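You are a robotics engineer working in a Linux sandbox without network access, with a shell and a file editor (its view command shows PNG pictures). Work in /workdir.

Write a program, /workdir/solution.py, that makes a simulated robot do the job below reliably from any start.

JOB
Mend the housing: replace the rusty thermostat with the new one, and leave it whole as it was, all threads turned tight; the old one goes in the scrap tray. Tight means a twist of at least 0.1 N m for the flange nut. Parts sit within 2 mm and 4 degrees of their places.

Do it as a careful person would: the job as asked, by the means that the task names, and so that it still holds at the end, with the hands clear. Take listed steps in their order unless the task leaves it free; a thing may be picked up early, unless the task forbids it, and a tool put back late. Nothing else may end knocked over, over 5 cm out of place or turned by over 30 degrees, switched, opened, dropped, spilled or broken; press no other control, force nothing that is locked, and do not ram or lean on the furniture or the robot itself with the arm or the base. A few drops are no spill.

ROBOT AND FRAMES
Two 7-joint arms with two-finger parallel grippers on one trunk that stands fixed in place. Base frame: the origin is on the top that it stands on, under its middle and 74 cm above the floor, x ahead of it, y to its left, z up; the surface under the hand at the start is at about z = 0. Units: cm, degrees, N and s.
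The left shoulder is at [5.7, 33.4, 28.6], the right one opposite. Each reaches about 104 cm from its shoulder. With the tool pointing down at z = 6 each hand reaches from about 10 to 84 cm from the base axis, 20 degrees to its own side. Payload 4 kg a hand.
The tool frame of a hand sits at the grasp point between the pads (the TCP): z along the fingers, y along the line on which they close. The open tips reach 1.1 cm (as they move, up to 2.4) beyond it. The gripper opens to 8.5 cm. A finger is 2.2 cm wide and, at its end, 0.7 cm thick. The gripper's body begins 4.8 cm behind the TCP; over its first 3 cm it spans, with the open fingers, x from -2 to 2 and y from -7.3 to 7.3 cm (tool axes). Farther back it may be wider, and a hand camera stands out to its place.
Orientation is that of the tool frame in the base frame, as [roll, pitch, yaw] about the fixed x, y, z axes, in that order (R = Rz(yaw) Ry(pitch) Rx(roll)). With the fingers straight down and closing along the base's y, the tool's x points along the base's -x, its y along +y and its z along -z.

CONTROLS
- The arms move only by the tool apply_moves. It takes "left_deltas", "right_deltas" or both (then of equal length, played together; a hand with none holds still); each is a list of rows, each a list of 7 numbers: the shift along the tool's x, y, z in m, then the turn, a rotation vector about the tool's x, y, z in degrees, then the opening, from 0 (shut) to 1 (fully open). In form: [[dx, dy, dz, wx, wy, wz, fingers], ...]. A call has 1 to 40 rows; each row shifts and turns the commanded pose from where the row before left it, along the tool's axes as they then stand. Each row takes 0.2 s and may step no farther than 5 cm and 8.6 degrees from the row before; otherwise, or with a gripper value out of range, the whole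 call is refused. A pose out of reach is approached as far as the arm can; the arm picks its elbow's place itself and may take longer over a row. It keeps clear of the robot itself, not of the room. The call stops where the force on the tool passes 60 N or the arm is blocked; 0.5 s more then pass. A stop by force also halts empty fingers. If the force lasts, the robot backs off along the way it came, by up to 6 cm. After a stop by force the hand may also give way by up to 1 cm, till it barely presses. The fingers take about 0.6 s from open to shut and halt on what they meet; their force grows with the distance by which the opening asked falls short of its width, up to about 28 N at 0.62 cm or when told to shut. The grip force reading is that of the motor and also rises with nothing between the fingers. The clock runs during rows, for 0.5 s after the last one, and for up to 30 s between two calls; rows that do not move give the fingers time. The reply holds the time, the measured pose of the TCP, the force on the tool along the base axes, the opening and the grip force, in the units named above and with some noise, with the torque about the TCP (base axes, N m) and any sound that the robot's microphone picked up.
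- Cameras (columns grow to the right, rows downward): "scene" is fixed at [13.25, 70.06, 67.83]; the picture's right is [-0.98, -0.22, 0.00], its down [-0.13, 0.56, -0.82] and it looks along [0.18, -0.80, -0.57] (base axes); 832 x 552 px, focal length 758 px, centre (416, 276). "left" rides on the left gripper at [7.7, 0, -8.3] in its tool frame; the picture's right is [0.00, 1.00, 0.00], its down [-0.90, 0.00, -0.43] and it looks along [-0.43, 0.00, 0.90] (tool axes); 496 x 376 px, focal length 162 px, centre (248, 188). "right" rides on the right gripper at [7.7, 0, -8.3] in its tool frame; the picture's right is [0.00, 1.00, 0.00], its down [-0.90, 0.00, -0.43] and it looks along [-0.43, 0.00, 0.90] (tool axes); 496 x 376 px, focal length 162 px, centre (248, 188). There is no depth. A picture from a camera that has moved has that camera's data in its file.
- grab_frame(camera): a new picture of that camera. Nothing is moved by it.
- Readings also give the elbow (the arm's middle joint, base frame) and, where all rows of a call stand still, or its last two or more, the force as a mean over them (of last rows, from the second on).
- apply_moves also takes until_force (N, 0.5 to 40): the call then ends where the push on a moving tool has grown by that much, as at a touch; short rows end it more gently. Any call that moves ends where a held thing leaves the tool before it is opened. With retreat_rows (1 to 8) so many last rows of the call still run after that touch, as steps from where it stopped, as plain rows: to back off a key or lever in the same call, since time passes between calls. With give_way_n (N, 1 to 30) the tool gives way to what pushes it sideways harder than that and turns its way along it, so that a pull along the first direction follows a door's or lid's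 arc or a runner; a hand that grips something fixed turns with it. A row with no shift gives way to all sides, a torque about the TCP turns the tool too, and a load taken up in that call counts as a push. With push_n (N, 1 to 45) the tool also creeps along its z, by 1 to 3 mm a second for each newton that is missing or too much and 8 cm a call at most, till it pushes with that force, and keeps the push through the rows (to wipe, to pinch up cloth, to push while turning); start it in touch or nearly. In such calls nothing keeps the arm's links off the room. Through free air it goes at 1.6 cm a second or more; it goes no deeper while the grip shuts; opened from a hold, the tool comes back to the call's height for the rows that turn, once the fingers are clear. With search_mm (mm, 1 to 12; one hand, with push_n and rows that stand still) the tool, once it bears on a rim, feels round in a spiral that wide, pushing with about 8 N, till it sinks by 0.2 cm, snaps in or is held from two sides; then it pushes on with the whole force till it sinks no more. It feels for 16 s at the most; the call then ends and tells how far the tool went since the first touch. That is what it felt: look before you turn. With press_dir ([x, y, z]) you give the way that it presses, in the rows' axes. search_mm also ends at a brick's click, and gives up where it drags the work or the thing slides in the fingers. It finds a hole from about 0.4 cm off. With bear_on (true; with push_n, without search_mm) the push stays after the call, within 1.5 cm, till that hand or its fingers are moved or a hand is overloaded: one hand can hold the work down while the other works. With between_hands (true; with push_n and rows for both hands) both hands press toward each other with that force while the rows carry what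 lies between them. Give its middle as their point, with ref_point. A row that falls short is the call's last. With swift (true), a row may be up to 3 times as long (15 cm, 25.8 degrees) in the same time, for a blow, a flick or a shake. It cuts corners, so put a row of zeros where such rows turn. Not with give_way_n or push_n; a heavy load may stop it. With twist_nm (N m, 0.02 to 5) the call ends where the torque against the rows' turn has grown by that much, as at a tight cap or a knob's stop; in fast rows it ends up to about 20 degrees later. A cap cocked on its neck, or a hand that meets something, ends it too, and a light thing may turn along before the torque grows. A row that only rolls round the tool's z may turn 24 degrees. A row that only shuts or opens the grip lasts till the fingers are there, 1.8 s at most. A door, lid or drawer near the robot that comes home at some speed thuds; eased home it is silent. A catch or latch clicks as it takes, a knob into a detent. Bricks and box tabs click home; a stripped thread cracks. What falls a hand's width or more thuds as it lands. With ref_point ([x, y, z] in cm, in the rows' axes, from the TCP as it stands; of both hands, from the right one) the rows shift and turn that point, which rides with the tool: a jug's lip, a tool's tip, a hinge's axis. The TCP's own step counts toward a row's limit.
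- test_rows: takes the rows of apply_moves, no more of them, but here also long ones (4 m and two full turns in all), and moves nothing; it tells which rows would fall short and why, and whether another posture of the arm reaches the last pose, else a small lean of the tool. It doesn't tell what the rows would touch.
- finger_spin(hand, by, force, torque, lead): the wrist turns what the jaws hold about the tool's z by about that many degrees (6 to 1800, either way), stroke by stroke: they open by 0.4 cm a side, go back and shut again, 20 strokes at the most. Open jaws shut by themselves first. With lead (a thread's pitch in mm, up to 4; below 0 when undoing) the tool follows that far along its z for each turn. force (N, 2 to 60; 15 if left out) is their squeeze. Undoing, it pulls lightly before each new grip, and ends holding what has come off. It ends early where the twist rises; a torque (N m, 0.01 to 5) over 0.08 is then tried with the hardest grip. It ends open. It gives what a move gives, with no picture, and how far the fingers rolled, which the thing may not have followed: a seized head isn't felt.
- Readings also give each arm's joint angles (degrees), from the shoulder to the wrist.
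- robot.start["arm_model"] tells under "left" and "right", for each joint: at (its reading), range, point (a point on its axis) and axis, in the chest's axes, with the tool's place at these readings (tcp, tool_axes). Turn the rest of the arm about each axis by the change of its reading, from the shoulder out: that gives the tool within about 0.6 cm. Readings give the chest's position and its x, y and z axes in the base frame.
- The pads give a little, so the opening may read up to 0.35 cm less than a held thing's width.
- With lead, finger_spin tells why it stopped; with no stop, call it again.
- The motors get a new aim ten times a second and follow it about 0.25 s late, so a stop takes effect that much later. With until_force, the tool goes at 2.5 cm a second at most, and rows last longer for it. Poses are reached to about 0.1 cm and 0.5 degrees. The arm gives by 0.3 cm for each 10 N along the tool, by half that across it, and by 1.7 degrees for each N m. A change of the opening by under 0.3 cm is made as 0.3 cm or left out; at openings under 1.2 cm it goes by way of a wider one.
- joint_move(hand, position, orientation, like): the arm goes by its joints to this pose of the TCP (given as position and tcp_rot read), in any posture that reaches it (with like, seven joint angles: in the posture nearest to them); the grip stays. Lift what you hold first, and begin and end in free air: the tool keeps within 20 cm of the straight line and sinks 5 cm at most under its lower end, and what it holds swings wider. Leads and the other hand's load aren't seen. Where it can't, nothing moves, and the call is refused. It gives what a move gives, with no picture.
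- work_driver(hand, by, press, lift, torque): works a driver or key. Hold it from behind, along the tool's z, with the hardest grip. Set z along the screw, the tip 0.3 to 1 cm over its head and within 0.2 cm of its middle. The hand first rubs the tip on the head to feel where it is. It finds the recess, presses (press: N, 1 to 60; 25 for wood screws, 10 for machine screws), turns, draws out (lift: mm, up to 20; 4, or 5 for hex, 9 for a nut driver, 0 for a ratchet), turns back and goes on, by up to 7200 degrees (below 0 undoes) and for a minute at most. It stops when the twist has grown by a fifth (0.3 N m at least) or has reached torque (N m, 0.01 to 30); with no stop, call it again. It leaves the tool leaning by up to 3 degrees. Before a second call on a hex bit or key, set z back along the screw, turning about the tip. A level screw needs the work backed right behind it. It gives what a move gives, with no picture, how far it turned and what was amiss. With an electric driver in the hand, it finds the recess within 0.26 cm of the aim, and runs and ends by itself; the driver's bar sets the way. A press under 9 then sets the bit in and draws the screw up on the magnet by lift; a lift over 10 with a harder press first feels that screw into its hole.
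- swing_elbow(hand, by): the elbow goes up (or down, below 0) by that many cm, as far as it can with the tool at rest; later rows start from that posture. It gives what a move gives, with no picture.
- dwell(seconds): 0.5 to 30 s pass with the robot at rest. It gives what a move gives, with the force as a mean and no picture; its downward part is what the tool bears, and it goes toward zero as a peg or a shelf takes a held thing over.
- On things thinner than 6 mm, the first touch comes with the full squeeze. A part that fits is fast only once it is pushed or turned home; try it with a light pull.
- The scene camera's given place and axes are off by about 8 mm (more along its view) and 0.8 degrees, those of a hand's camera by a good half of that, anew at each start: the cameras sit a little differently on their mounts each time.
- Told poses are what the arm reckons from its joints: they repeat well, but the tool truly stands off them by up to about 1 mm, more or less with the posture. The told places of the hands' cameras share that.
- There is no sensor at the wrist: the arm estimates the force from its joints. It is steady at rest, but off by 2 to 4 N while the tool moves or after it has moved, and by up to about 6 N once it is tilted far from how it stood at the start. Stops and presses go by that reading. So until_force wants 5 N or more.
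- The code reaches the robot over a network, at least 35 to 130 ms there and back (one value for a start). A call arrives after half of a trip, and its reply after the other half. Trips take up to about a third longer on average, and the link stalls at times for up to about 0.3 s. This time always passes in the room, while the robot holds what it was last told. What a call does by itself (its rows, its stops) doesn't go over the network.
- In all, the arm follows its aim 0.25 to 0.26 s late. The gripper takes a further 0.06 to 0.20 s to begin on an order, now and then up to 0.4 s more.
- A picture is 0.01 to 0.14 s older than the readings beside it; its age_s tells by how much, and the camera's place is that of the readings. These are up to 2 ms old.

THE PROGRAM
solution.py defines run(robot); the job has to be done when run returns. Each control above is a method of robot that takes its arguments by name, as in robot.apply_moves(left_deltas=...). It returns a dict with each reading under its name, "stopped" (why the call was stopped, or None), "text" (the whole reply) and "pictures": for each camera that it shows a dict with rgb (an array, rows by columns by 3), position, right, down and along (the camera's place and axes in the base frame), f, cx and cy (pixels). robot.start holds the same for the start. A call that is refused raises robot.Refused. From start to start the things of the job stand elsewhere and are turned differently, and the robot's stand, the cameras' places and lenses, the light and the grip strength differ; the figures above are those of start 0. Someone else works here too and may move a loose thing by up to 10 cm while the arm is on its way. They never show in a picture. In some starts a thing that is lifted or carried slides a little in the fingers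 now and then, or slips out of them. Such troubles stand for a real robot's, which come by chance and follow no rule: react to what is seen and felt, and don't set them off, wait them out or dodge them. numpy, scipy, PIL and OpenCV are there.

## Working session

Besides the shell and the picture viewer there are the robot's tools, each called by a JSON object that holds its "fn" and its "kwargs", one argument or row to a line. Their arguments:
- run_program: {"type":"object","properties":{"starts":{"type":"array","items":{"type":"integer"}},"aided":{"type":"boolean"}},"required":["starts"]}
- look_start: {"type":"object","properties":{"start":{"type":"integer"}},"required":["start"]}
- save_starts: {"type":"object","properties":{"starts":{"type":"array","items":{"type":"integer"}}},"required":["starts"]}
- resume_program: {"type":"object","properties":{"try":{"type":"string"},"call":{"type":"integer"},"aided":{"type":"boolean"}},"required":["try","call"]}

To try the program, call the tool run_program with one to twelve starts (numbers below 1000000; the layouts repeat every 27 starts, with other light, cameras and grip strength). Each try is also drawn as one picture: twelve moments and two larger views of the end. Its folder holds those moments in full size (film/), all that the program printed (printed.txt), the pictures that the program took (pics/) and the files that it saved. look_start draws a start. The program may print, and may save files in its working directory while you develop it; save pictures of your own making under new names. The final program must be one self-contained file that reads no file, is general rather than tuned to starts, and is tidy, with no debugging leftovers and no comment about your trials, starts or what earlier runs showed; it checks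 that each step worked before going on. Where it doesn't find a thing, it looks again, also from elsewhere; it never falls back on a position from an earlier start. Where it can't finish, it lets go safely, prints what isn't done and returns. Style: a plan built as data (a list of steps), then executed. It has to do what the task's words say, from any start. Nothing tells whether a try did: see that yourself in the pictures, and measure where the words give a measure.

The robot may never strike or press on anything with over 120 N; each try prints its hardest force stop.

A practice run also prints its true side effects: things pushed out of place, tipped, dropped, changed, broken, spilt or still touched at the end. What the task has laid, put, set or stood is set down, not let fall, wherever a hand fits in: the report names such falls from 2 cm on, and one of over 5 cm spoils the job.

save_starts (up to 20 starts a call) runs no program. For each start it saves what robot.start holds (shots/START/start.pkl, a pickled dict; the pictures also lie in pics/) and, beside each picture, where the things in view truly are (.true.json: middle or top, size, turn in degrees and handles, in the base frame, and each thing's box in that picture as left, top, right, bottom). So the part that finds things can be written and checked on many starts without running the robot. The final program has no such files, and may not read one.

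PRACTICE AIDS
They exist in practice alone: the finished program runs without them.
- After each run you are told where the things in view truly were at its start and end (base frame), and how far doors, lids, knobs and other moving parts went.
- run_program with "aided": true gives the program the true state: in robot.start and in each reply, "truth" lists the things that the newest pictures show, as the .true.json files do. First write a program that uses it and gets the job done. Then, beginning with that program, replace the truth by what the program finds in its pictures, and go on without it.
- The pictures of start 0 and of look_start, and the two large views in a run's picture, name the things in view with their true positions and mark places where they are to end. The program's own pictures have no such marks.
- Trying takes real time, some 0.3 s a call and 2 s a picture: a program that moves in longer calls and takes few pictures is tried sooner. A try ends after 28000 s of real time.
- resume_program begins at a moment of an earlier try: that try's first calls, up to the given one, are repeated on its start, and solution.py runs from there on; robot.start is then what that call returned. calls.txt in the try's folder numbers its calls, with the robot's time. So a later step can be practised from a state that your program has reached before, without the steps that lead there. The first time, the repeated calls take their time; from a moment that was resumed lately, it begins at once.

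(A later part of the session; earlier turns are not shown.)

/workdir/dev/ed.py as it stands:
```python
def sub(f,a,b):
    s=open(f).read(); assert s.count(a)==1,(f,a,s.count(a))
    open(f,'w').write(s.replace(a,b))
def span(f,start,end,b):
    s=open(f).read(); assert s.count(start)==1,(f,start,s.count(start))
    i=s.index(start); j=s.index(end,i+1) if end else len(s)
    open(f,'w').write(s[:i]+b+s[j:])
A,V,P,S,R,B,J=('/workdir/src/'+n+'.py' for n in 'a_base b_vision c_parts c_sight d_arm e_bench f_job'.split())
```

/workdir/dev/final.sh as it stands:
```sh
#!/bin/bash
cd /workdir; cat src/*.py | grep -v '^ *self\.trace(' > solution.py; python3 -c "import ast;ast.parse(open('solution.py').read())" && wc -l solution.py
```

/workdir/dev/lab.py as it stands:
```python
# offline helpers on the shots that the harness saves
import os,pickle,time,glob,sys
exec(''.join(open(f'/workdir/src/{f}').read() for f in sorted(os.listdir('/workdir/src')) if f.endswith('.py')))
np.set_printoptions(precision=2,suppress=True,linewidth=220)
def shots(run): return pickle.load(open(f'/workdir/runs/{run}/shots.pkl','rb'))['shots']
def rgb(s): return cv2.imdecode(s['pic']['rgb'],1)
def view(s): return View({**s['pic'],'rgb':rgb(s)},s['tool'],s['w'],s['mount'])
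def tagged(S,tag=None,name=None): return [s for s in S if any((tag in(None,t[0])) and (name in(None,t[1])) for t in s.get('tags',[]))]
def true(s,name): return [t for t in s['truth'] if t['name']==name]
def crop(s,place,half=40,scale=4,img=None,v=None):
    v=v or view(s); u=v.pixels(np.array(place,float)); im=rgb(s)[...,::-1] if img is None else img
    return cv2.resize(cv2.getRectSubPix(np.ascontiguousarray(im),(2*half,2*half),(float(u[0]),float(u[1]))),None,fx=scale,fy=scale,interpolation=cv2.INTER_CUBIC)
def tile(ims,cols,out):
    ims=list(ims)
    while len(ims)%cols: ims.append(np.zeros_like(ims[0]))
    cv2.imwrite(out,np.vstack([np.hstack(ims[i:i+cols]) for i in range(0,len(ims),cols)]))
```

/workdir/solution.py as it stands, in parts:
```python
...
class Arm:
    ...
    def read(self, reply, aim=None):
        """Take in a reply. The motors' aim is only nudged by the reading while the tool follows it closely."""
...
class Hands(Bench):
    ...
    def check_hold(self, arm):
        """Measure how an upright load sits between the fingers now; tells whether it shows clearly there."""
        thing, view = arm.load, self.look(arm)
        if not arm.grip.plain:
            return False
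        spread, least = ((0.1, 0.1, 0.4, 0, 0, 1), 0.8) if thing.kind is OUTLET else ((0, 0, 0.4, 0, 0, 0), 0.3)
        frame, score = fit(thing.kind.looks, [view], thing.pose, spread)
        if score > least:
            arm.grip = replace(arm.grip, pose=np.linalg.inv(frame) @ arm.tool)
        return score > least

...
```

View /workdir/dev/out/seen37.png

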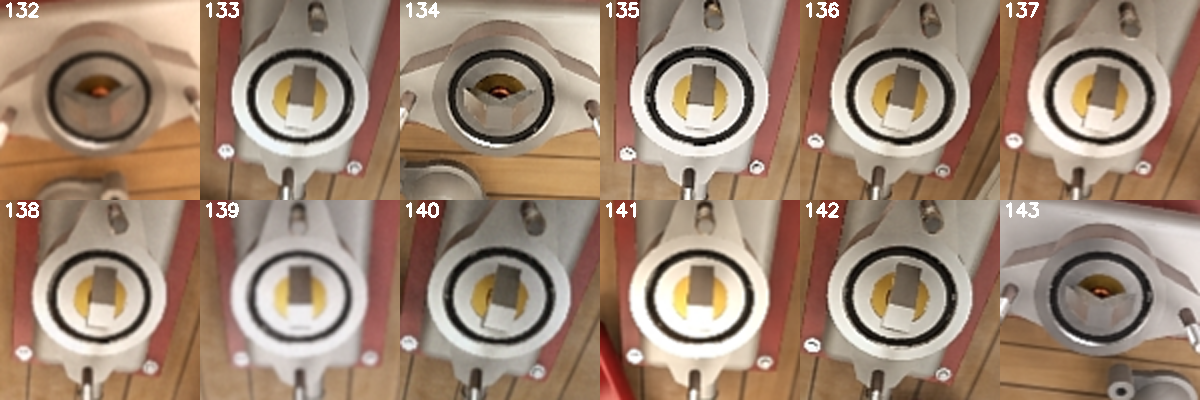

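View /workdir/dev/out/h143.png

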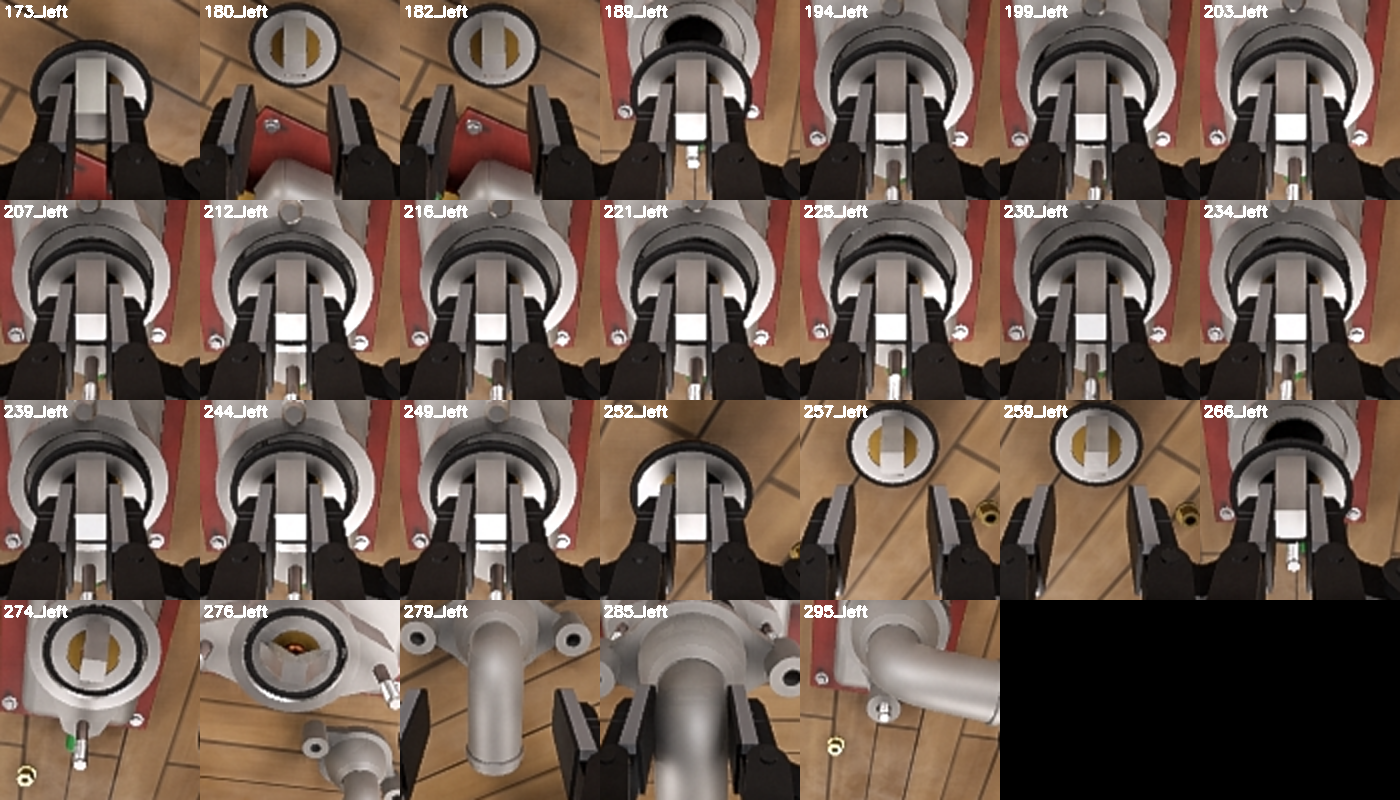

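```bash
cd /workdir && cp solution.py dev/old/solution_037.py && cat > /tmp/e13.py <<'EOF'
exec(open('/workdir/dev/ed.py').read())
sub(J,'''            arm.grip = replace(arm.grip, pose=np.linalg.inv(frame) @ arm.tool)
''','''            grip = np.linalg.inv(frame) @ arm.tool
            grip[2, 3] = max(grip[2, 3], thing.kind.grip_height)  # a load slides out of the fingers, not into them
            arm.grip = replace(arm.grip, pose=grip)
''')
EOF
python3 /tmp/e13.py && dev/final.sh && awk 'length>120' solution.py; diff dev/old/solution_037.py solution.py
```

```text
1532 solution.py
1304c1304,1306
<             arm.grip = replace(arm.grip, pose=np.linalg.inv(frame) @ arm.tool)
---
>             grip = np.linalg.inv(frame) @ arm.tool
>             grip[2, 3] = max(grip[2, 3], thing.kind.grip_height)  # a load slides out of the fingers, not into them
>             arm.grip = replace(arm.grip, pose=grip)
```

{"fn": "run_program", "kwargs": {
  "starts": [144,145,146,147,148,149,150,151,152,153,154,155]
}}

```text
start 144: the program ran to its end; ended at 1159 s after 264 calls; force stops 0; side effects: none; picture: runs/038_start144/film.png
truly, at the start (base frame, cm): new thermostat middle [27.9, 15.4, 2.3], turned 175.0 degrees; water outlet middle [34.8, 16.0, 11.5], turned -90.0 degrees; flange nut middle [36.0, 20.8, 10.5], turned -90.0 degrees; flange nut middle [36.0, 11.2, 10.5], turned -90.0 degrees; scrap tray top [17.2, -1.7, 0.4], turned -70.0 degrees; scrap tray middle [17.2, -1.7, 1.5], turned -70.0 degrees; leaflet middle [65.6, 22.5, 13.3], turned -90.0 degrees
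truly, at the end (base frame, cm): water outlet middle [34.8, 16.0, 11.5], turned -91.0 degrees; flange nut middle [36.0, 20.8, 10.5], turned -19.0 degrees; flange nut middle [36.0, 11.2, 10.5], turned -4.0 degrees; rusty thermostat middle [15.9, -0.3, 2.7], turned -131.0 degrees; scrap tray top [17.2, -1.7, 0.4], turned -70.0 degrees

start 145: the program ran to its end; ended at 1136 s after 249 calls; force stops 0; side effects: none; picture: runs/038_start145/film.png
truly, at the start (base frame, cm): new thermostat middle [17.2, 29.0, 2.3], turned 18.0 degrees; water outlet middle [24.8, 11.0, 11.5], turned -90.0 degrees; flange nut middle [26.0, 15.8, 10.5], turned -90.0 degrees; flange nut middle [26.0, 6.2, 10.5], turned -90.0 degrees; scrap tray top [29.5, -16.9, 0.4], turned -115.0 degrees; leaflet middle [54.2, -1.3, 13.3], turned -93.0 degrees; scrap tray middle [29.5, -16.9, 1.5], turned -115.0 degrees
truly, at the end (base frame, cm): new thermostat middle [26.0, 10.9, 7.0], turned 90.0 degrees; water outlet middle [24.8, 11.1, 11.5], turned -90.0 degrees; flange nut middle [26.0, 15.8, 10.5], turned -56.0 degrees; flange nut middle [26.0, 6.2, 10.5], turned -9.0 degrees; rusty thermostat middle [29.4, -16.3, 2.7], turned -115.0 degrees; scrap tray top [29.5, -16.9, 0.4], turned -115.0 degrees; rust loosener can middle [65.2, -31.0, 11.0], turned -95.0 degrees; thread seal bottle middle [64.0, -43.5, 8.7], turned -81.0 degrees; scrap tray middle [29.5, -16.9, 1.5], turned -115.0 degrees

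start 146: the program ran to its end; ended at 1248 s after 296 calls; force stops 0; side effects: none; picture: runs/038_start146/film.png
truly, at the start (base frame, cm): new thermostat middle [20.4, 22.7, 2.3], turned -152.0 degrees; water outlet middle [34.8, 6.0, 11.5], turned -90.0 degrees; flange nut middle [36.0, 10.8, 10.5], turned -90.0 degrees; flange nut middle [36.0, 1.2, 10.5], turned -90.0 degrees; scrap tray top [19.6, -15.5, 0.4], turned -58.0 degrees; leaflet middle [58.6, 0.9, 13.3], turned -89.0 degrees; scrap tray middle [19.6, -15.5, 1.5], turned -58.0 degrees
truly, at the end (base frame, cm): new thermostat middle [36.0, 6.0, 7.0], turned -90.0 degrees; water outlet middle [34.8, 6.0, 11.5], turned -90.0 degrees; flange nut middle [36.0, 10.8, 10.5], turned -19.0 degrees; flange nut middle [36.0, 1.2, 10.5], turned -34.0 degrees; rusty thermostat middle [20.2, -14.9, 2.7], turned -117.0 degrees; scrap tray top [19.6, -15.5, 0.4], turned -58.0 degrees; rust loosener can middle [75.2, -36.0, 11.0], turned -95.0 degrees; thread seal bottle middle [74.0, -48.5, 8.7], turned -81.0 degrees
To lift the outlet off: the outlet slipped out.

start 147: the program ran to its end; ended at 1100 s after 235 calls; force stops 0; side effects: none; picture: runs/038_start147/film.png
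truly, at the start (base frame, cm): new thermostat middle [24.2, 10.9, 2.3], turned -38.0 degrees; water outlet middle [34.8, 11.0, 11.5], turned -90.0 degrees; flange nut middle [36.0, 15.8, 10.5], turned -90.0 degrees; flange nut middle [36.0, 6.2, 10.5], turned -90.0 degrees; scrap tray top [39.7, -16.0, 0.4], turned -58.0 degrees; scrap tray middle [39.7, -16.0, 1.5], turned -58.0 degrees; leaflet middle [63.3, 5.2, 13.3], turned -86.0 degrees; rust loosener can middle [75.2, -31.0, 11.0], turned -95.0 degrees
truly, at the end (base frame, cm): new thermostat middle [36.0, 11.0, 7.0], turned -90.0 degrees; water outlet middle [34.8, 11.0, 11.5], turned -91.0 degrees; flange nut middle [36.0, 15.8, 10.5], turned -19.0 degrees; flange nut middle [36.0, 6.2, 10.5], turned -35.0 degrees; rusty thermostat middle [39.7, -15.1, 2.7], turned -118.0 degrees; scrap tray top [39.7, -16.0, 0.4], turned -58.0 degrees; scrap tray middle [39.7, -16.0, 1.5], turned -58.0 degrees; rust loosener can middle [75.2, -31.0, 11.0], turned -95.0 degrees

start 148: the program ran to its end; ended at 1136 s after 242 calls; force stops 0; side effects: none; picture: runs/038_start148/film.png
truly, at the start (base frame, cm): new thermostat middle [11.6, 13.3, 2.3], turned -141.0 degrees; water outlet middle [34.8, 6.0, 11.5], turned -90.0 degrees; flange nut middle [36.0, 10.8, 10.5], turned -90.0 degrees; flange nut middle [36.0, 1.2, 10.5], turned -90.0 degrees; scrap tray top [21.3, -10.7, 0.4], turned -103.0 degrees; scrap tray middle [21.3, -10.7, 1.5], turned -103.0 degrees
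truly, at the end (base frame, cm): new thermostat middle [35.9, 6.0, 7.0], turned -90.0 degrees; water outlet middle [34.8, 6.0, 11.5], turned -90.0 degrees; flange nut middle [36.0, 10.8, 10.5], turned -22.0 degrees; flange nut middle [36.0, 1.2, 10.5], turned -44.0 degrees; rusty thermostat middle [21.8, -10.3, 2.7], turned -88.0 degrees; scrap tray top [21.3, -10.7, 0.4], turned -103.0 degrees

start 149: the program ran to its end; ended at 1165 s after 249 calls; force stops 0; side effects: none; picture: runs/038_start149/film.png
truly, at the start (base frame, cm): new thermostat middle [26.1, 28.1, 2.3], turned 94.0 degrees; water outlet middle [34.8, 16.0, 11.5], turned -90.0 degrees; flange nut middle [36.0, 20.8, 10.5], turned -90.0 degrees; flange nut middle [36.0, 11.2, 10.5], turned -90.0 degrees; scrap tray top [30.7, -6.1, 0.4], turned -69.0 degrees; leaflet middle [54.3, 6.9, 13.3], turned -99.0 degrees; scrap tray middle [30.7, -6.1, 1.5], turned -69.0 degrees
truly, at the end (base frame, cm): water outlet middle [34.8, 16.0, 11.5], turned -90.0 degrees; flange nut middle [36.0, 20.8, 10.5], turned 11.0 degrees; flange nut middle [36.0, 11.2, 10.5], turned -6.0 degrees; rusty thermostat middle [31.0, -5.3, 2.7], turned -113.0 degrees; scrap tray top [30.7, -6.1, 0.4], turned -69.0 degrees; scrap tray middle [30.7, -6.1, 1.5], turned -69.0 degrees

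start 150: the program ran to its end; ended at 1162 s after 258 calls; force stops 0; side effects: none; picture: runs/038_start150/film.png
truly, at the start (base frame, cm): new thermostat middle [31.9, 33.1, 2.3], turned 15.0 degrees; water outlet middle [34.8, 16.0, 11.5], turned -90.0 degrees; flange nut middle [36.0, 20.8, 10.5], turned -90.0 degrees; flange nut middle [36.0, 11.2, 10.5], turned -90.0 degrees; scrap tray top [38.6, -9.6, 0.4], turned -62.0 degrees; scrap tray middle [38.6, -9.6, 1.5], turned -62.0 degrees; leaflet middle [63.6, 5.3, 13.3], turned -91.0 degrees
truly, at the end (base frame, cm): water outlet middle [34.7, 15.9, 11.5], turned -90.0 degrees; flange nut middle [36.0, 20.8, 10.5], turned -58.0 degrees; flange nut middle [36.0, 11.2, 10.5], turned -7.0 degrees; rusty thermostat middle [38.7, -8.8, 2.7], turned -108.0 degrees; scrap tray top [38.6, -9.6, 0.4], turned -62.0 degrees; scrap tray middle [38.6, -9.6, 1.5], turned -62.0 degrees; rust loosener can middle [75.2, -26.0, 11.0], turned -95.0 degrees; thread seal bottle middle [74.0, -38.5, 8.7], turned -81.0 degrees
To take the first nut off: the first nut slipped out.

start 151: the program ran to its end; ended at 1134 s after 265 calls; force stops 0; side effects: none; picture: runs/038_start151/film.png
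truly, at the start (base frame, cm): new thermostat middle [39.9, 27.7, 2.3], turned -159.0 degrees; water outlet middle [34.8, 16.0, 11.5], turned -90.0 degrees; flange nut middle [36.0, 20.8, 10.5], turned -90.0 degrees; flange nut middle [36.0, 11.2, 10.5], turned -90.0 degrees; scrap tray top [39.4, -6.7, 0.4], turned -90.0 degrees; leaflet middle [60.4, 27.3, 13.3], turned -83.0 degrees; scrap tray middle [39.4, -6.7, 1.5], turned -90.0 degrees
truly, at the end (base frame, cm): water outlet middle [34.8, 15.9, 11.5], turned -90.0 degrees; flange nut middle [36.0, 20.8, 10.5], turned -53.0 degrees; flange nut middle [36.0, 11.2, 10.5], turned 80.0 degrees; rusty thermostat middle [39.5, -6.3, 2.7], turned -105.0 degrees; scrap tray top [39.4, -6.7, 0.4], turned -90.0 degrees; scrap tray middle [39.4, -6.7, 1.5], turned -90.0 degrees; rust loosener can middle [75.2, -26.0, 11.0], turned -95.0 degrees; thread seal bottle middle [74.0, -38.5, 8.7], turned -81.0 degrees
To take the second nut off: the second nut slipped out.

start 152: the program ran to its end; ended at 1128 s after 237 calls; force stops 0; side effects: none; picture: runs/038_start152/film.png
truly, at the start (base frame, cm): new thermostat middle [20.8, 2.7, 2.3], turned -99.0 degrees; water outlet middle [34.8, 6.0, 11.5], turned -90.0 degrees; flange nut middle [36.0, 10.8, 10.5], turned -90.0 degrees; flange nut middle [36.0, 1.2, 10.5], turned -90.0 degrees; scrap tray top [34.0, -14.6, 0.4], turned -117.0 degrees; leaflet middle [57.4, 16.0, 13.3], turned -91.0 degrees; scrap tray middle [34.0, -14.6, 1.5], turned -117.0 degrees; rust loosener can middle [75.2, -36.0, 11.0], turned -95.0 degrees
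truly, at the end (base frame, cm): new thermostat middle [36.0, 6.1, 7.0], turned -90.0 degrees; water outlet middle [34.8, 6.0, 11.5], turned -90.0 degrees; flange nut middle [36.0, 10.8, 10.5], turned -23.0 degrees; flange nut middle [36.0, 1.2, 10.5], turned -77.0 degrees; rusty thermostat middle [34.3, -14.1, 2.7], turned -101.0 degrees; scrap tray top [34.0, -14.6, 0.4], turned -117.0 degrees; rust loosener can middle [75.2, -36.0, 11.0], turned -95.0 degrees; scrap tray middle [34.0, -14.6, 1.5], turned -117.0 degrees

start 153: the program ran to its end; ended at 1128 s after 247 calls; force stops 0; side effects: none; picture: runs/038_start153/film.png
truly, at the start (base frame, cm): new thermostat middle [28.4, 41.7, 2.3], turned -122.0 degrees; water outlet middle [29.8, 16.0, 11.5], turned -90.0 degrees; flange nut middle [31.0, 20.8, 10.5], turned -90.0 degrees; flange nut middle [31.0, 11.2, 10.5], turned -90.0 degrees; scrap tray top [11.4, 18.7, 0.4], turned 81.0 degrees; leaflet middle [53.9, 28.7, 13.3], turned -106.0 degrees; scrap tray middle [11.4, 18.7, 1.5], turned 81.0 degrees
truly, at the end (base frame, cm): water outlet middle [29.8, 16.0, 11.5], turned -90.0 degrees; flange nut middle [31.0, 20.8, 10.5], turned -66.0 degrees; flange nut middle [31.0, 11.2, 10.5], turned -15.0 degrees; rusty thermostat middle [12.0, 18.4, 2.7], turned -98.0 degrees; scrap tray top [11.4, 18.7, 0.4], turned 81.0 degrees; thread seal bottle middle [69.0, -38.5, 8.7], turned -81.0 degrees

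start 154: the program ran to its end; ended at 1124 s after 238 calls; force stops 0; side effects: none; picture: runs/038_start154/film.png
truly, at the start (base frame, cm): new thermostat middle [39.3, 20.1, 2.3], turned -49.0 degrees; water outlet middle [29.8, 6.0, 11.5], turned -90.0 degrees; flange nut middle [31.0, 10.8, 10.5], turned -90.0 degrees; flange nut middle [31.0, 1.2, 10.5], turned -90.0 degrees; scrap tray top [21.7, -13.2, 0.4], turned -57.0 degrees; leaflet middle [60.2, 0.0, 13.3], turned -81.0 degrees; scrap tray middle [21.7, -13.2, 1.5], turned -57.0 degrees
truly, at the end (base frame, cm): water outlet middle [29.7, 6.0, 11.5], turned -90.0 degrees; flange nut middle [31.0, 10.8, 10.5], turned -19.0 degrees; flange nut middle [31.0, 1.2, 10.5], turned -11.0 degrees; rusty thermostat middle [22.1, -12.7, 2.7], turned -117.0 degrees; scrap tray top [21.7, -13.2, 0.4], turned -57.0 degrees; rust loosener can middle [70.2, -36.0, 11.0], turned -95.0 degrees; thread seal bottle middle [69.0, -48.5, 8.7], turned -81.0 degrees

start 155: the program ran to its end; ended at 1187 s after 269 calls; force stops 0; side effects: none; picture: runs/038_start155/film.png
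truly, at the start (base frame, cm): new thermostat middle [15.7, 14.8, 2.3], turned -160.0 degrees; water outlet middle [34.8, 1.0, 11.5], turned -90.0 degrees; flange nut middle [36.0, 5.8, 10.5], turned -90.0 degrees; flange nut middle [36.0, -3.8, 10.5], turned -90.0 degrees; scrap tray top [40.6, -18.2, 0.4], turned -60.0 degrees; scrap tray middle [40.6, -18.2, 1.5], turned -60.0 degrees; leaflet middle [64.8, -0.7, 13.3], turned -82.0 degrees
truly, at the end (base frame, cm): new thermostat middle [36.0, 1.0, 7.0], turned -90.0 degrees; water outlet middle [34.8, 1.0, 11.5], turned -90.0 degrees; flange nut middle [36.0, 5.8, 10.5], turned -54.0 degrees; flange nut middle [36.0, -3.8, 10.5], turned -37.0 degrees; rusty thermostat middle [40.5, -17.7, 2.7], turned -120.0 degrees; scrap tray top [40.6, -18.2, 0.4], turned -60.0 degrees
To seat the new thermostat: the outlet isn't where it was.
```

```bash
cd /workdir && cmp solution.py runs/038_start155/solution.py && python3 dev/seen2.py dev/out/seen38.png 038_start144:36:16 038_start145:26:11 038_start146:36:6 038_start147:36:11 038_start148:36:6 038_start149:36:16 038_start150:36:16 038_start151:36:16 038_start152:36:6 038_start153:31:16 038_start154:31:6 038_start155:36:1
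```

```text
(no output)
```

View /workdir/dev/out/seen38.png

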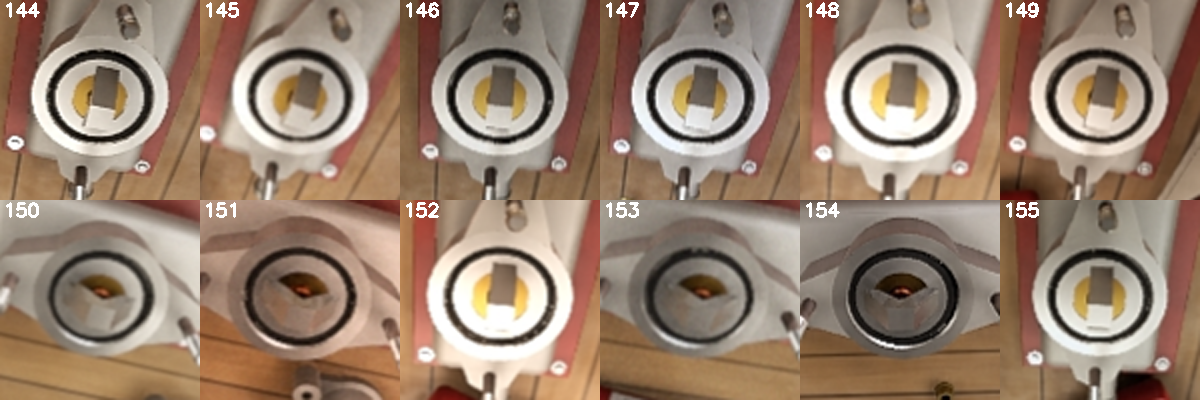

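{"fn": "run_program", "kwargs": {
  "starts": [156,157,158,159,160,161,162,163,164,165,166,167]
}}

```text
start 156: the program ran to its end; ended at 1242 s after 302 calls; force stops 0; side effects: none; picture: runs/039_start156/film.png
truly, at the start (base frame, cm): new thermostat middle [33.9, 37.2, 2.3], turned 30.0 degrees; water outlet middle [34.8, 16.0, 11.5], turned -90.0 degrees; flange nut middle [36.0, 20.8, 10.5], turned -90.0 degrees; flange nut middle [36.0, 11.2, 10.5], turned -90.0 degrees; scrap tray top [27.4, -0.8, 0.4], turned -101.0 degrees; leaflet middle [63.4, 7.3, 13.3], turned -87.0 degrees; scrap tray middle [27.4, -0.8, 1.5], turned -101.0 degrees
truly, at the end (base frame, cm): water outlet middle [34.8, 16.1, 11.5], turned -91.0 degrees; flange nut middle [36.0, 20.8, 10.5], turned -80.0 degrees; flange nut middle [36.0, 11.2, 10.5], turned -15.0 degrees; rusty thermostat middle [27.5, -0.2, 2.7], turned -86.0 degrees; scrap tray top [27.4, -0.8, 0.4], turned -101.0 degrees
To seat the new thermostat: the new thermostat slipped out.

start 157: the program ran to its end; ended at 1135 s after 250 calls; force stops 0; side effects: none; picture: runs/039_start157/film.png
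truly, at the start (base frame, cm): new thermostat middle [24.1, 3.0, 2.3], turned -51.0 degrees; water outlet middle [34.8, 1.0, 11.5], turned -90.0 degrees; flange nut middle [36.0, 5.8, 10.5], turned -90.0 degrees; flange nut middle [36.0, -3.8, 10.5], turned -90.0 degrees; scrap tray top [20.6, -14.1, 0.4], turned -54.0 degrees; scrap tray middle [20.6, -14.1, 1.5], turned -54.0 degrees; leaflet middle [59.9, -12.1, 13.3], turned -98.0 degrees
truly, at the end (base frame, cm): new thermostat middle [36.1, 1.0, 7.0], turned -90.0 degrees; water outlet middle [34.8, 1.1, 11.5], turned -90.0 degrees; flange nut middle [36.0, 5.8, 10.5], turned -49.0 degrees; flange nut middle [36.0, -3.8, 10.5], turned -36.0 degrees; rusty thermostat middle [21.0, -13.9, 2.7], turned -114.0 degrees; scrap tray top [20.6, -14.1, 0.4], turned -54.0 degrees; rust loosener can middle [75.2, -41.0, 11.0], turned -95.0 degrees; thread seal bottle middle [74.0, -53.5, 8.7], turned -81.0 degrees

start 158: the program ran to its end; ended at 1109 s after 242 calls; force stops 0; side effects: none; picture: runs/039_start158/film.png
truly, at the start (base frame, cm): new thermostat middle [20.6, 5.3, 2.3], turned 137.0 degrees; water outlet middle [34.8, 1.0, 11.5], turned -90.0 degrees; flange nut middle [36.0, 5.8, 10.5], turned -90.0 degrees; flange nut middle [36.0, -3.8, 10.5], turned -90.0 degrees; scrap tray top [39.1, -25.4, 0.4], turned -126.0 degrees; leaflet middle [62.0, 13.2, 13.3], turned -105.0 degrees; scrap tray middle [39.1, -25.4, 1.5], turned -126.0 degrees
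truly, at the end (base frame, cm): new thermostat middle [36.1, 0.9, 7.0], turned 90.0 degrees; water outlet middle [34.8, 1.0, 11.5], turned -90.0 degrees; flange nut middle [36.0, 5.8, 10.5], turned -52.0 degrees; flange nut middle [36.0, -3.8, 10.5], turned 24.0 degrees; rusty thermostat middle [39.2, -24.8, 2.7], turned -126.0 degrees; scrap tray top [39.1, -25.4, 0.4], turned -126.0 degrees; scrap tray middle [39.1, -25.4, 1.5], turned -126.0 degrees; rust loosener can middle [75.2, -41.0, 11.0], turned -95.0 degrees; thread seal bottle middle [74.0, -53.5, 8.7], turned -81.0 degrees

start 159: the program ran to its end; ended at 1121 s after 245 calls; force stops 0; side effects: none; picture: runs/039_start159/film.png
truly, at the start (base frame, cm): new thermostat middle [29.1, 15.2, 2.3], turned -126.0 degrees; water outlet middle [29.8, 1.0, 11.5], turned -90.0 degrees; flange nut middle [31.0, 5.8, 10.5], turned -90.0 degrees; flange nut middle [31.0, -3.8, 10.5], turned -90.0 degrees; scrap tray top [20.5, -18.3, 0.4], turned -50.0 degrees; leaflet middle [59.3, -4.8, 13.3], turned -84.0 degrees
truly, at the end (base frame, cm): water outlet middle [29.7, 1.0, 11.5], turned -90.0 degrees; flange nut middle [31.0, 5.8, 10.5], turned -82.0 degrees; flange nut middle [31.0, -3.8, 10.5], turned -55.0 degrees; rusty thermostat middle [20.7, -17.8, 2.7], turned -110.0 degrees; scrap tray top [20.5, -18.3, 0.4], turned -50.0 degrees; rust loosener can middle [70.2, -41.0, 11.0], turned -95.0 degrees; thread seal bottle middle [69.0, -53.5, 8.7], turned -81.0 degrees

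start 160: the program ran to its end; ended at 1147 s after 253 calls; force stops 0; side effects: none; picture: runs/039_start160/film.png
truly, at the start (base frame, cm): new thermostat middle [24.6, 15.9, 2.3], turned -135.0 degrees; water outlet middle [29.8, 1.0, 11.5], turned -90.0 degrees; flange nut middle [31.0, 5.8, 10.5], turned -90.0 degrees; flange nut middle [31.0, -3.8, 10.5], turned -90.0 degrees; scrap tray top [19.9, -20.2, 0.4], turned -113.0 degrees; leaflet middle [53.3, 7.8, 13.3], turned -81.0 degrees
truly, at the end (base frame, cm): water outlet middle [29.9, 1.0, 11.5], turned -90.0 degrees; flange nut middle [31.0, 5.8, 10.5], turned -53.0 degrees; flange nut middle [31.0, -3.8, 10.5], turned -42.0 degrees; rusty thermostat middle [20.0, -19.6, 2.7], turned -113.0 degrees; scrap tray top [19.9, -20.2, 0.4], turned -113.0 degrees; rust loosener can middle [70.2, -41.0, 11.0], turned -95.0 degrees; thread seal bottle middle [69.0, -53.5, 8.7], turned -81.0 degrees

start 161: the program ran to its end; ended at 1116 s after 241 calls; force stops 0; side effects: none; picture: runs/039_start161/film.png
truly, at the start (base frame, cm): new thermostat middle [22.4, 0.8, 2.3], turned 98.0 degrees; water outlet middle [34.8, 6.0, 11.5], turned -90.0 degrees; flange nut middle [36.0, 10.8, 10.5], turned -90.0 degrees; flange nut middle [36.0, 1.2, 10.5], turned -90.0 degrees; scrap tray top [41.3, -15.9, 0.4], turned -93.0 degrees; leaflet middle [53.1, 17.3, 13.3], turned -84.0 degrees; scrap tray middle [41.3, -15.9, 1.5], turned -93.0 degrees
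truly, at the end (base frame, cm): water outlet middle [34.8, 5.9, 11.5], turned -90.0 degrees; flange nut middle [36.0, 10.8, 10.5], turned -29.0 degrees; flange nut middle [36.0, 1.2, 10.5], turned -39.0 degrees; rusty thermostat middle [41.5, -15.3, 2.7], turned -109.0 degrees; scrap tray top [41.3, -15.9, 0.4], turned -93.0 degrees; scrap tray middle [41.3, -15.9, 1.5], turned -93.0 degrees

start 162: the program ran to its end; ended at 1116 s after 240 calls; force stops 0; side effects: none; picture: runs/039_start162/film.png
truly, at the start (base frame, cm): new thermostat middle [21.8, 13.7, 2.3], turned 158.0 degrees; water outlet middle [34.8, 6.0, 11.5], turned -90.0 degrees; flange nut middle [36.0, 10.8, 10.5], turned -90.0 degrees; flange nut middle [36.0, 1.2, 10.5], turned -90.0 degrees; scrap tray top [20.0, -13.0, 0.4], turned -105.0 degrees; leaflet middle [65.0, 2.7, 13.3], turned -98.0 degrees; scrap tray middle [20.0, -13.0, 1.5], turned -105.0 degrees
truly, at the end (base frame, cm): new thermostat middle [36.0, 6.1, 7.0], turned 90.0 degrees; water outlet middle [34.8, 6.0, 11.5], turned -90.0 degrees; flange nut middle [36.0, 10.8, 10.5], turned -19.0 degrees; flange nut middle [36.0, 1.2, 10.5], turned -36.0 degrees; rusty thermostat middle [20.7, -12.5, 2.7], turned -120.0 degrees; scrap tray top [20.0, -13.0, 0.4], turned -105.0 degrees; rust loosener can middle [75.2, -36.0, 11.0], turned -95.0 degrees; thread seal bottle middle [74.0, -48.5, 8.7], turned -81.0 degrees

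start 163: the program ran to its end; ended at 1140 s after 258 calls; force stops 0; side effects: none; picture: runs/039_start163/film.png
truly, at the start (base frame, cm): new thermostat middle [22.9, 22.5, 2.3], turned 118.0 degrees; water outlet middle [29.8, 11.0, 11.5], turned -90.0 degrees; flange nut middle [31.0, 15.8, 10.5], turned -90.0 degrees; flange nut middle [31.0, 6.2, 10.5], turned -90.0 degrees; scrap tray top [16.5, -6.2, 0.4], turned -62.0 degrees; leaflet middle [51.1, 6.5, 13.3], turned -95.0 degrees; scrap tray middle [16.5, -6.2, 1.5], turned -62.0 degrees
truly, at the end (base frame, cm): new thermostat middle [31.0, 11.1, 7.0], turned 90.0 degrees; water outlet middle [29.8, 11.0, 11.5], turned -90.0 degrees; flange nut middle [31.0, 15.8, 10.5], turned -24.0 degrees; flange nut middle [31.0, 6.2, 10.5], turned -56.0 degrees; rusty thermostat middle [16.9, -5.7, 2.7], turned -76.0 degrees; scrap tray top [16.5, -6.2, 0.4], turned -62.0 degrees

start 164: the program ran to its end; ended at 1178 s after 268 calls; force stops 0; side effects: none; picture: runs/039_start164/film.png
truly, at the start (base frame, cm): new thermostat middle [14.3, 18.4, 2.3], turned 171.0 degrees; water outlet middle [24.8, 1.0, 11.5], turned -90.0 degrees; flange nut middle [26.0, 5.8, 10.5], turned -90.0 degrees; flange nut middle [26.0, -3.8, 10.5], turned -90.0 degrees; scrap tray top [22.4, -27.3, 0.4], turned -111.0 degrees; leaflet middle [52.0, 11.0, 13.3], turned -71.0 degrees; scrap tray middle [22.4, -27.3, 1.5], turned -111.0 degrees
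truly, at the end (base frame, cm): new thermostat middle [26.0, 1.0, 7.0], turned -90.0 degrees; water outlet middle [24.9, 1.0, 11.5], turned -90.0 degrees; flange nut middle [26.0, 5.8, 10.5], turned -38.0 degrees; flange nut middle [26.0, -3.8, 10.5], turned -12.0 degrees; rusty thermostat middle [22.6, -26.9, 2.7], turned -112.0 degrees; scrap tray top [22.4, -27.3, 0.4], turned -111.0 degrees; rust loosener can middle [65.2, -41.0, 11.0], turned -95.0 degrees; thread seal bottle middle [64.0, -53.5, 8.7], turned -81.0 degrees; scrap tray middle [22.4, -27.3, 1.5], turned -111.0 degrees
To seat the new thermostat: the fingers didn't close on the new thermostat.

start 165: the program ran to its end; ended at 1203 s after 283 calls; force stops 0; side effects: none; picture: runs/039_start165/film.png
truly, at the start (base frame, cm): new thermostat middle [13.8, 24.1, 2.3], turned 107.0 degrees; water outlet middle [34.8, 6.0, 11.5], turned -90.0 degrees; flange nut middle [36.0, 10.8, 10.5], turned -90.0 degrees; flange nut middle [36.0, 1.2, 10.5], turned -90.0 degrees; scrap tray top [20.6, -17.3, 0.4], turned -57.0 degrees; leaflet middle [59.4, 6.5, 13.3], turned -99.0 degrees; scrap tray middle [20.6, -17.3, 1.5], turned -57.0 degrees
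truly, at the end (base frame, cm): water outlet middle [34.9, 6.0, 11.5], turned -90.0 degrees; flange nut middle [36.0, 10.8, 10.4], turned -37.0 degrees; flange nut middle [36.0, 1.2, 10.5], turned -32.0 degrees; rusty thermostat middle [21.0, -16.5, 2.7], turned -116.0 degrees; scrap tray top [20.6, -17.3, 0.4], turned -57.0 degrees; rust loosener can middle [75.2, -36.0, 11.0], turned -95.0 degrees; thread seal bottle middle [74.0, -48.5, 8.7], turned -81.0 degrees
To lift the outlet off: the outlet slipped out.

start 166: the program ran to its end; ended at 1156 s after 262 calls; force stops 0; side effects: none; picture: runs/039_start166/film.png
truly, at the start (base frame, cm): new thermostat middle [29.6, 13.2, 2.3], turned 149.0 degrees; water outlet middle [34.8, -4.0, 11.5], turned -90.0 degrees; flange nut middle [36.0, 0.8, 10.5], turned -90.0 degrees; flange nut middle [36.0, -8.8, 10.5], turned -90.0 degrees; scrap tray top [19.7, 0.3, 0.4], turned 97.0 degrees; leaflet middle [64.1, 0.0, 13.3], turned -96.0 degrees; scrap tray middle [19.7, 0.3, 1.5], turned 97.0 degrees
truly, at the end (base frame, cm): new thermostat middle [36.0, -4.1, 7.0], turned 90.0 degrees; water outlet middle [34.7, -4.1, 11.5], turned -91.0 degrees; flange nut middle [36.0, 0.8, 10.5], turned -49.0 degrees; flange nut middle [36.0, -8.8, 10.5], turned -36.0 degrees; scrap tray top [19.7, 0.3, 0.4], turned 97.0 degrees; rust loosener can middle [75.2, -46.0, 11.0], turned -95.0 degrees
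To seat the new thermostat: the fingers didn't close on the new thermostat.

start 167: the program ran to its end; ended at 1135 s after 252 calls; force stops 0; side effects: none; picture: runs/039_start167/film.png
truly, at the start (base frame, cm): new thermostat middle [23.5, 21.6, 2.3], turned -115.0 degrees; water outlet middle [29.8, 11.0, 11.5], turned -90.0 degrees; flange nut middle [31.0, 15.8, 10.5], turned -90.0 degrees; flange nut middle [31.0, 6.2, 10.5], turned -90.0 degrees; scrap tray top [15.7, 4.2, 0.4], turned 142.0 degrees; leaflet middle [60.5, 10.6, 13.3], turned -76.0 degrees
truly, at the end (base frame, cm): new thermostat middle [31.0, 11.0, 7.0], turned -90.0 degrees; water outlet middle [29.8, 11.0, 11.5], turned -91.0 degrees; flange nut middle [31.0, 15.8, 10.5], turned 97.0 degrees; flange nut middle [31.0, 6.2, 10.5], turned -38.0 degrees; rusty thermostat middle [15.8, 3.9, 2.7], turned -83.0 degrees; scrap tray top [15.7, 4.2, 0.4], turned 142.0 degrees
```

```bash
cd /workdir && python3 dev/seen2.py dev/out/seen39.png 039_start156:36:16 039_start157:36:1 039_start158:36:1 039_start159:31:1 039_start160:31:1 039_start161:36:6 039_start162:36:6 039_start163:31:11 039_start164:26:1 039_start165:36:6 039_start166:36:-4 039_start167:31:11; ls runs/039_start166 runs/039_start166/film; cat runs/039_start166/printed.txt | tail -30; cmp solution.py runs/039_start166/solution.py && echo same
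```

```text
runs/039_start166:
calls.txt
film
film.png
pics
printed.txt
solution.py

runs/039_start166/film:
00_0s.png
01_26s.png
02_50s.png
03_68s.png
04_90s.png
05_114s.png
06_316s.png
07_536s.png
08_628s.png
09_781s.png
10_1010s.png
11_1156s.png
To seat the new thermostat: the fingers didn't close on the new thermostat.
same
```

View /workdir/runs/039_start166/film.png

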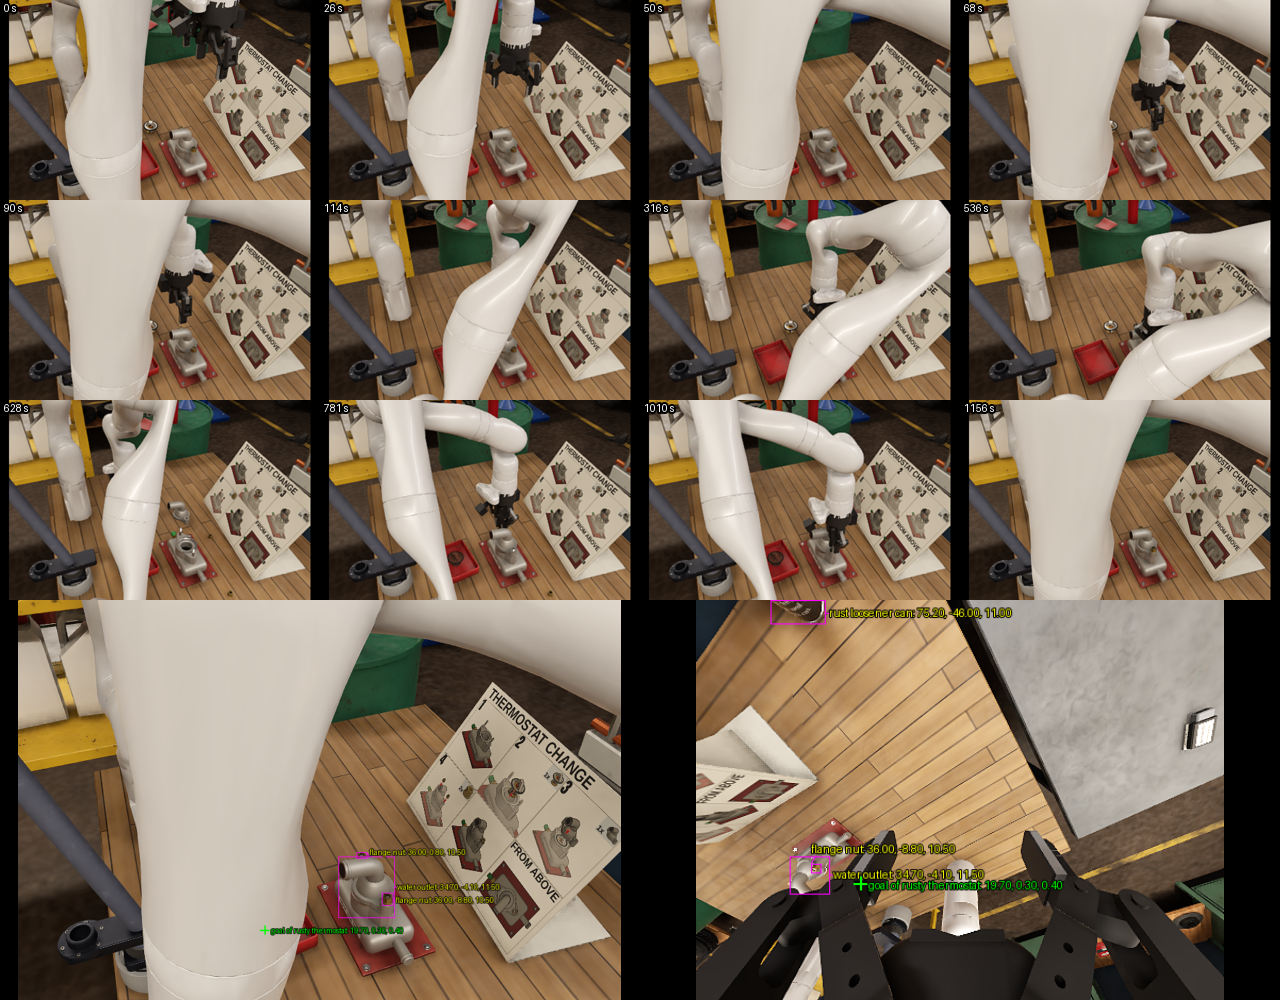

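View /workdir/runs/039_start166/film/10_1010s.png

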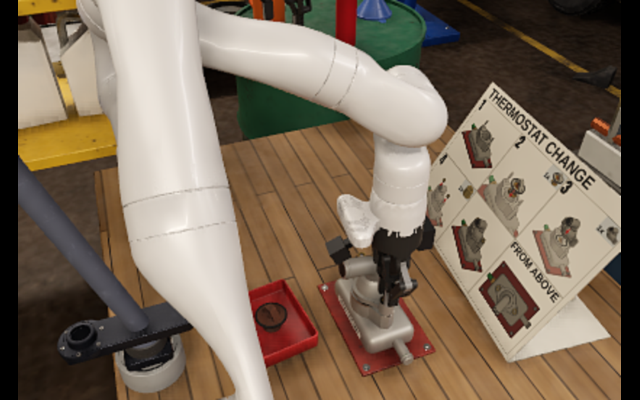

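View /workdir/dev/out/seen39.png

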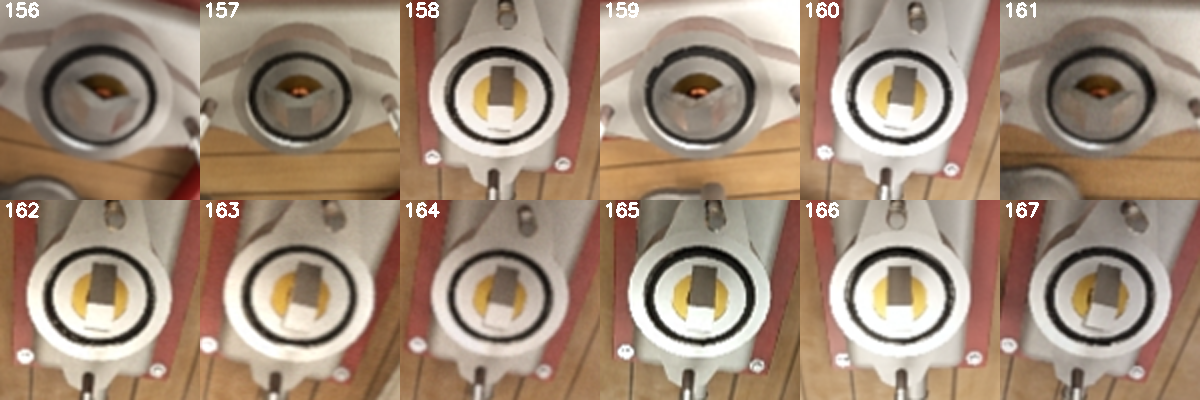

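```bash
cd /workdir && for d in runs/038_start* runs/039_start*; do echo "$d: $(cat $d/printed.txt | tr '\n' '|')"; done; echo; grep -nE "open\(|np\.load|pickle|imread|imwrite|truth|\.save\(" solution.py | head; python3 -m py_compile solution.py && echo compiles; wc -l solution.py
```

```text
runs/038_start144: 
runs/038_start145: 
runs/038_start146: To lift the outlet off: the outlet slipped out.|
runs/038_start147: 
runs/038_start148: 
runs/038_start149: 
runs/038_start150: To take the first nut off: the first nut slipped out.|
runs/038_start151: To take the second nut off: the second nut slipped out.|
runs/038_start152: 
runs/038_start153: 
runs/038_start154: 
runs/038_start155: To seat the new thermostat: the outlet isn't where it was.|
runs/039_start156: To seat the new thermostat: the new thermostat slipped out.|
runs/039_start157: 
runs/039_start158: 
runs/039_start159: 
runs/039_start160: 
runs/039_start161: 
runs/039_start162: 
runs/039_start163: 
runs/039_start164: To seat the new thermostat: the fingers didn't close on the new thermostat.|
runs/039_start165: To lift the outlet off: the outlet slipped out.|
runs/039_start166: To seat the new thermostat: the fingers didn't close on the new thermostat.|
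runs/039_start167: 

compiles
1532 solution.py
```

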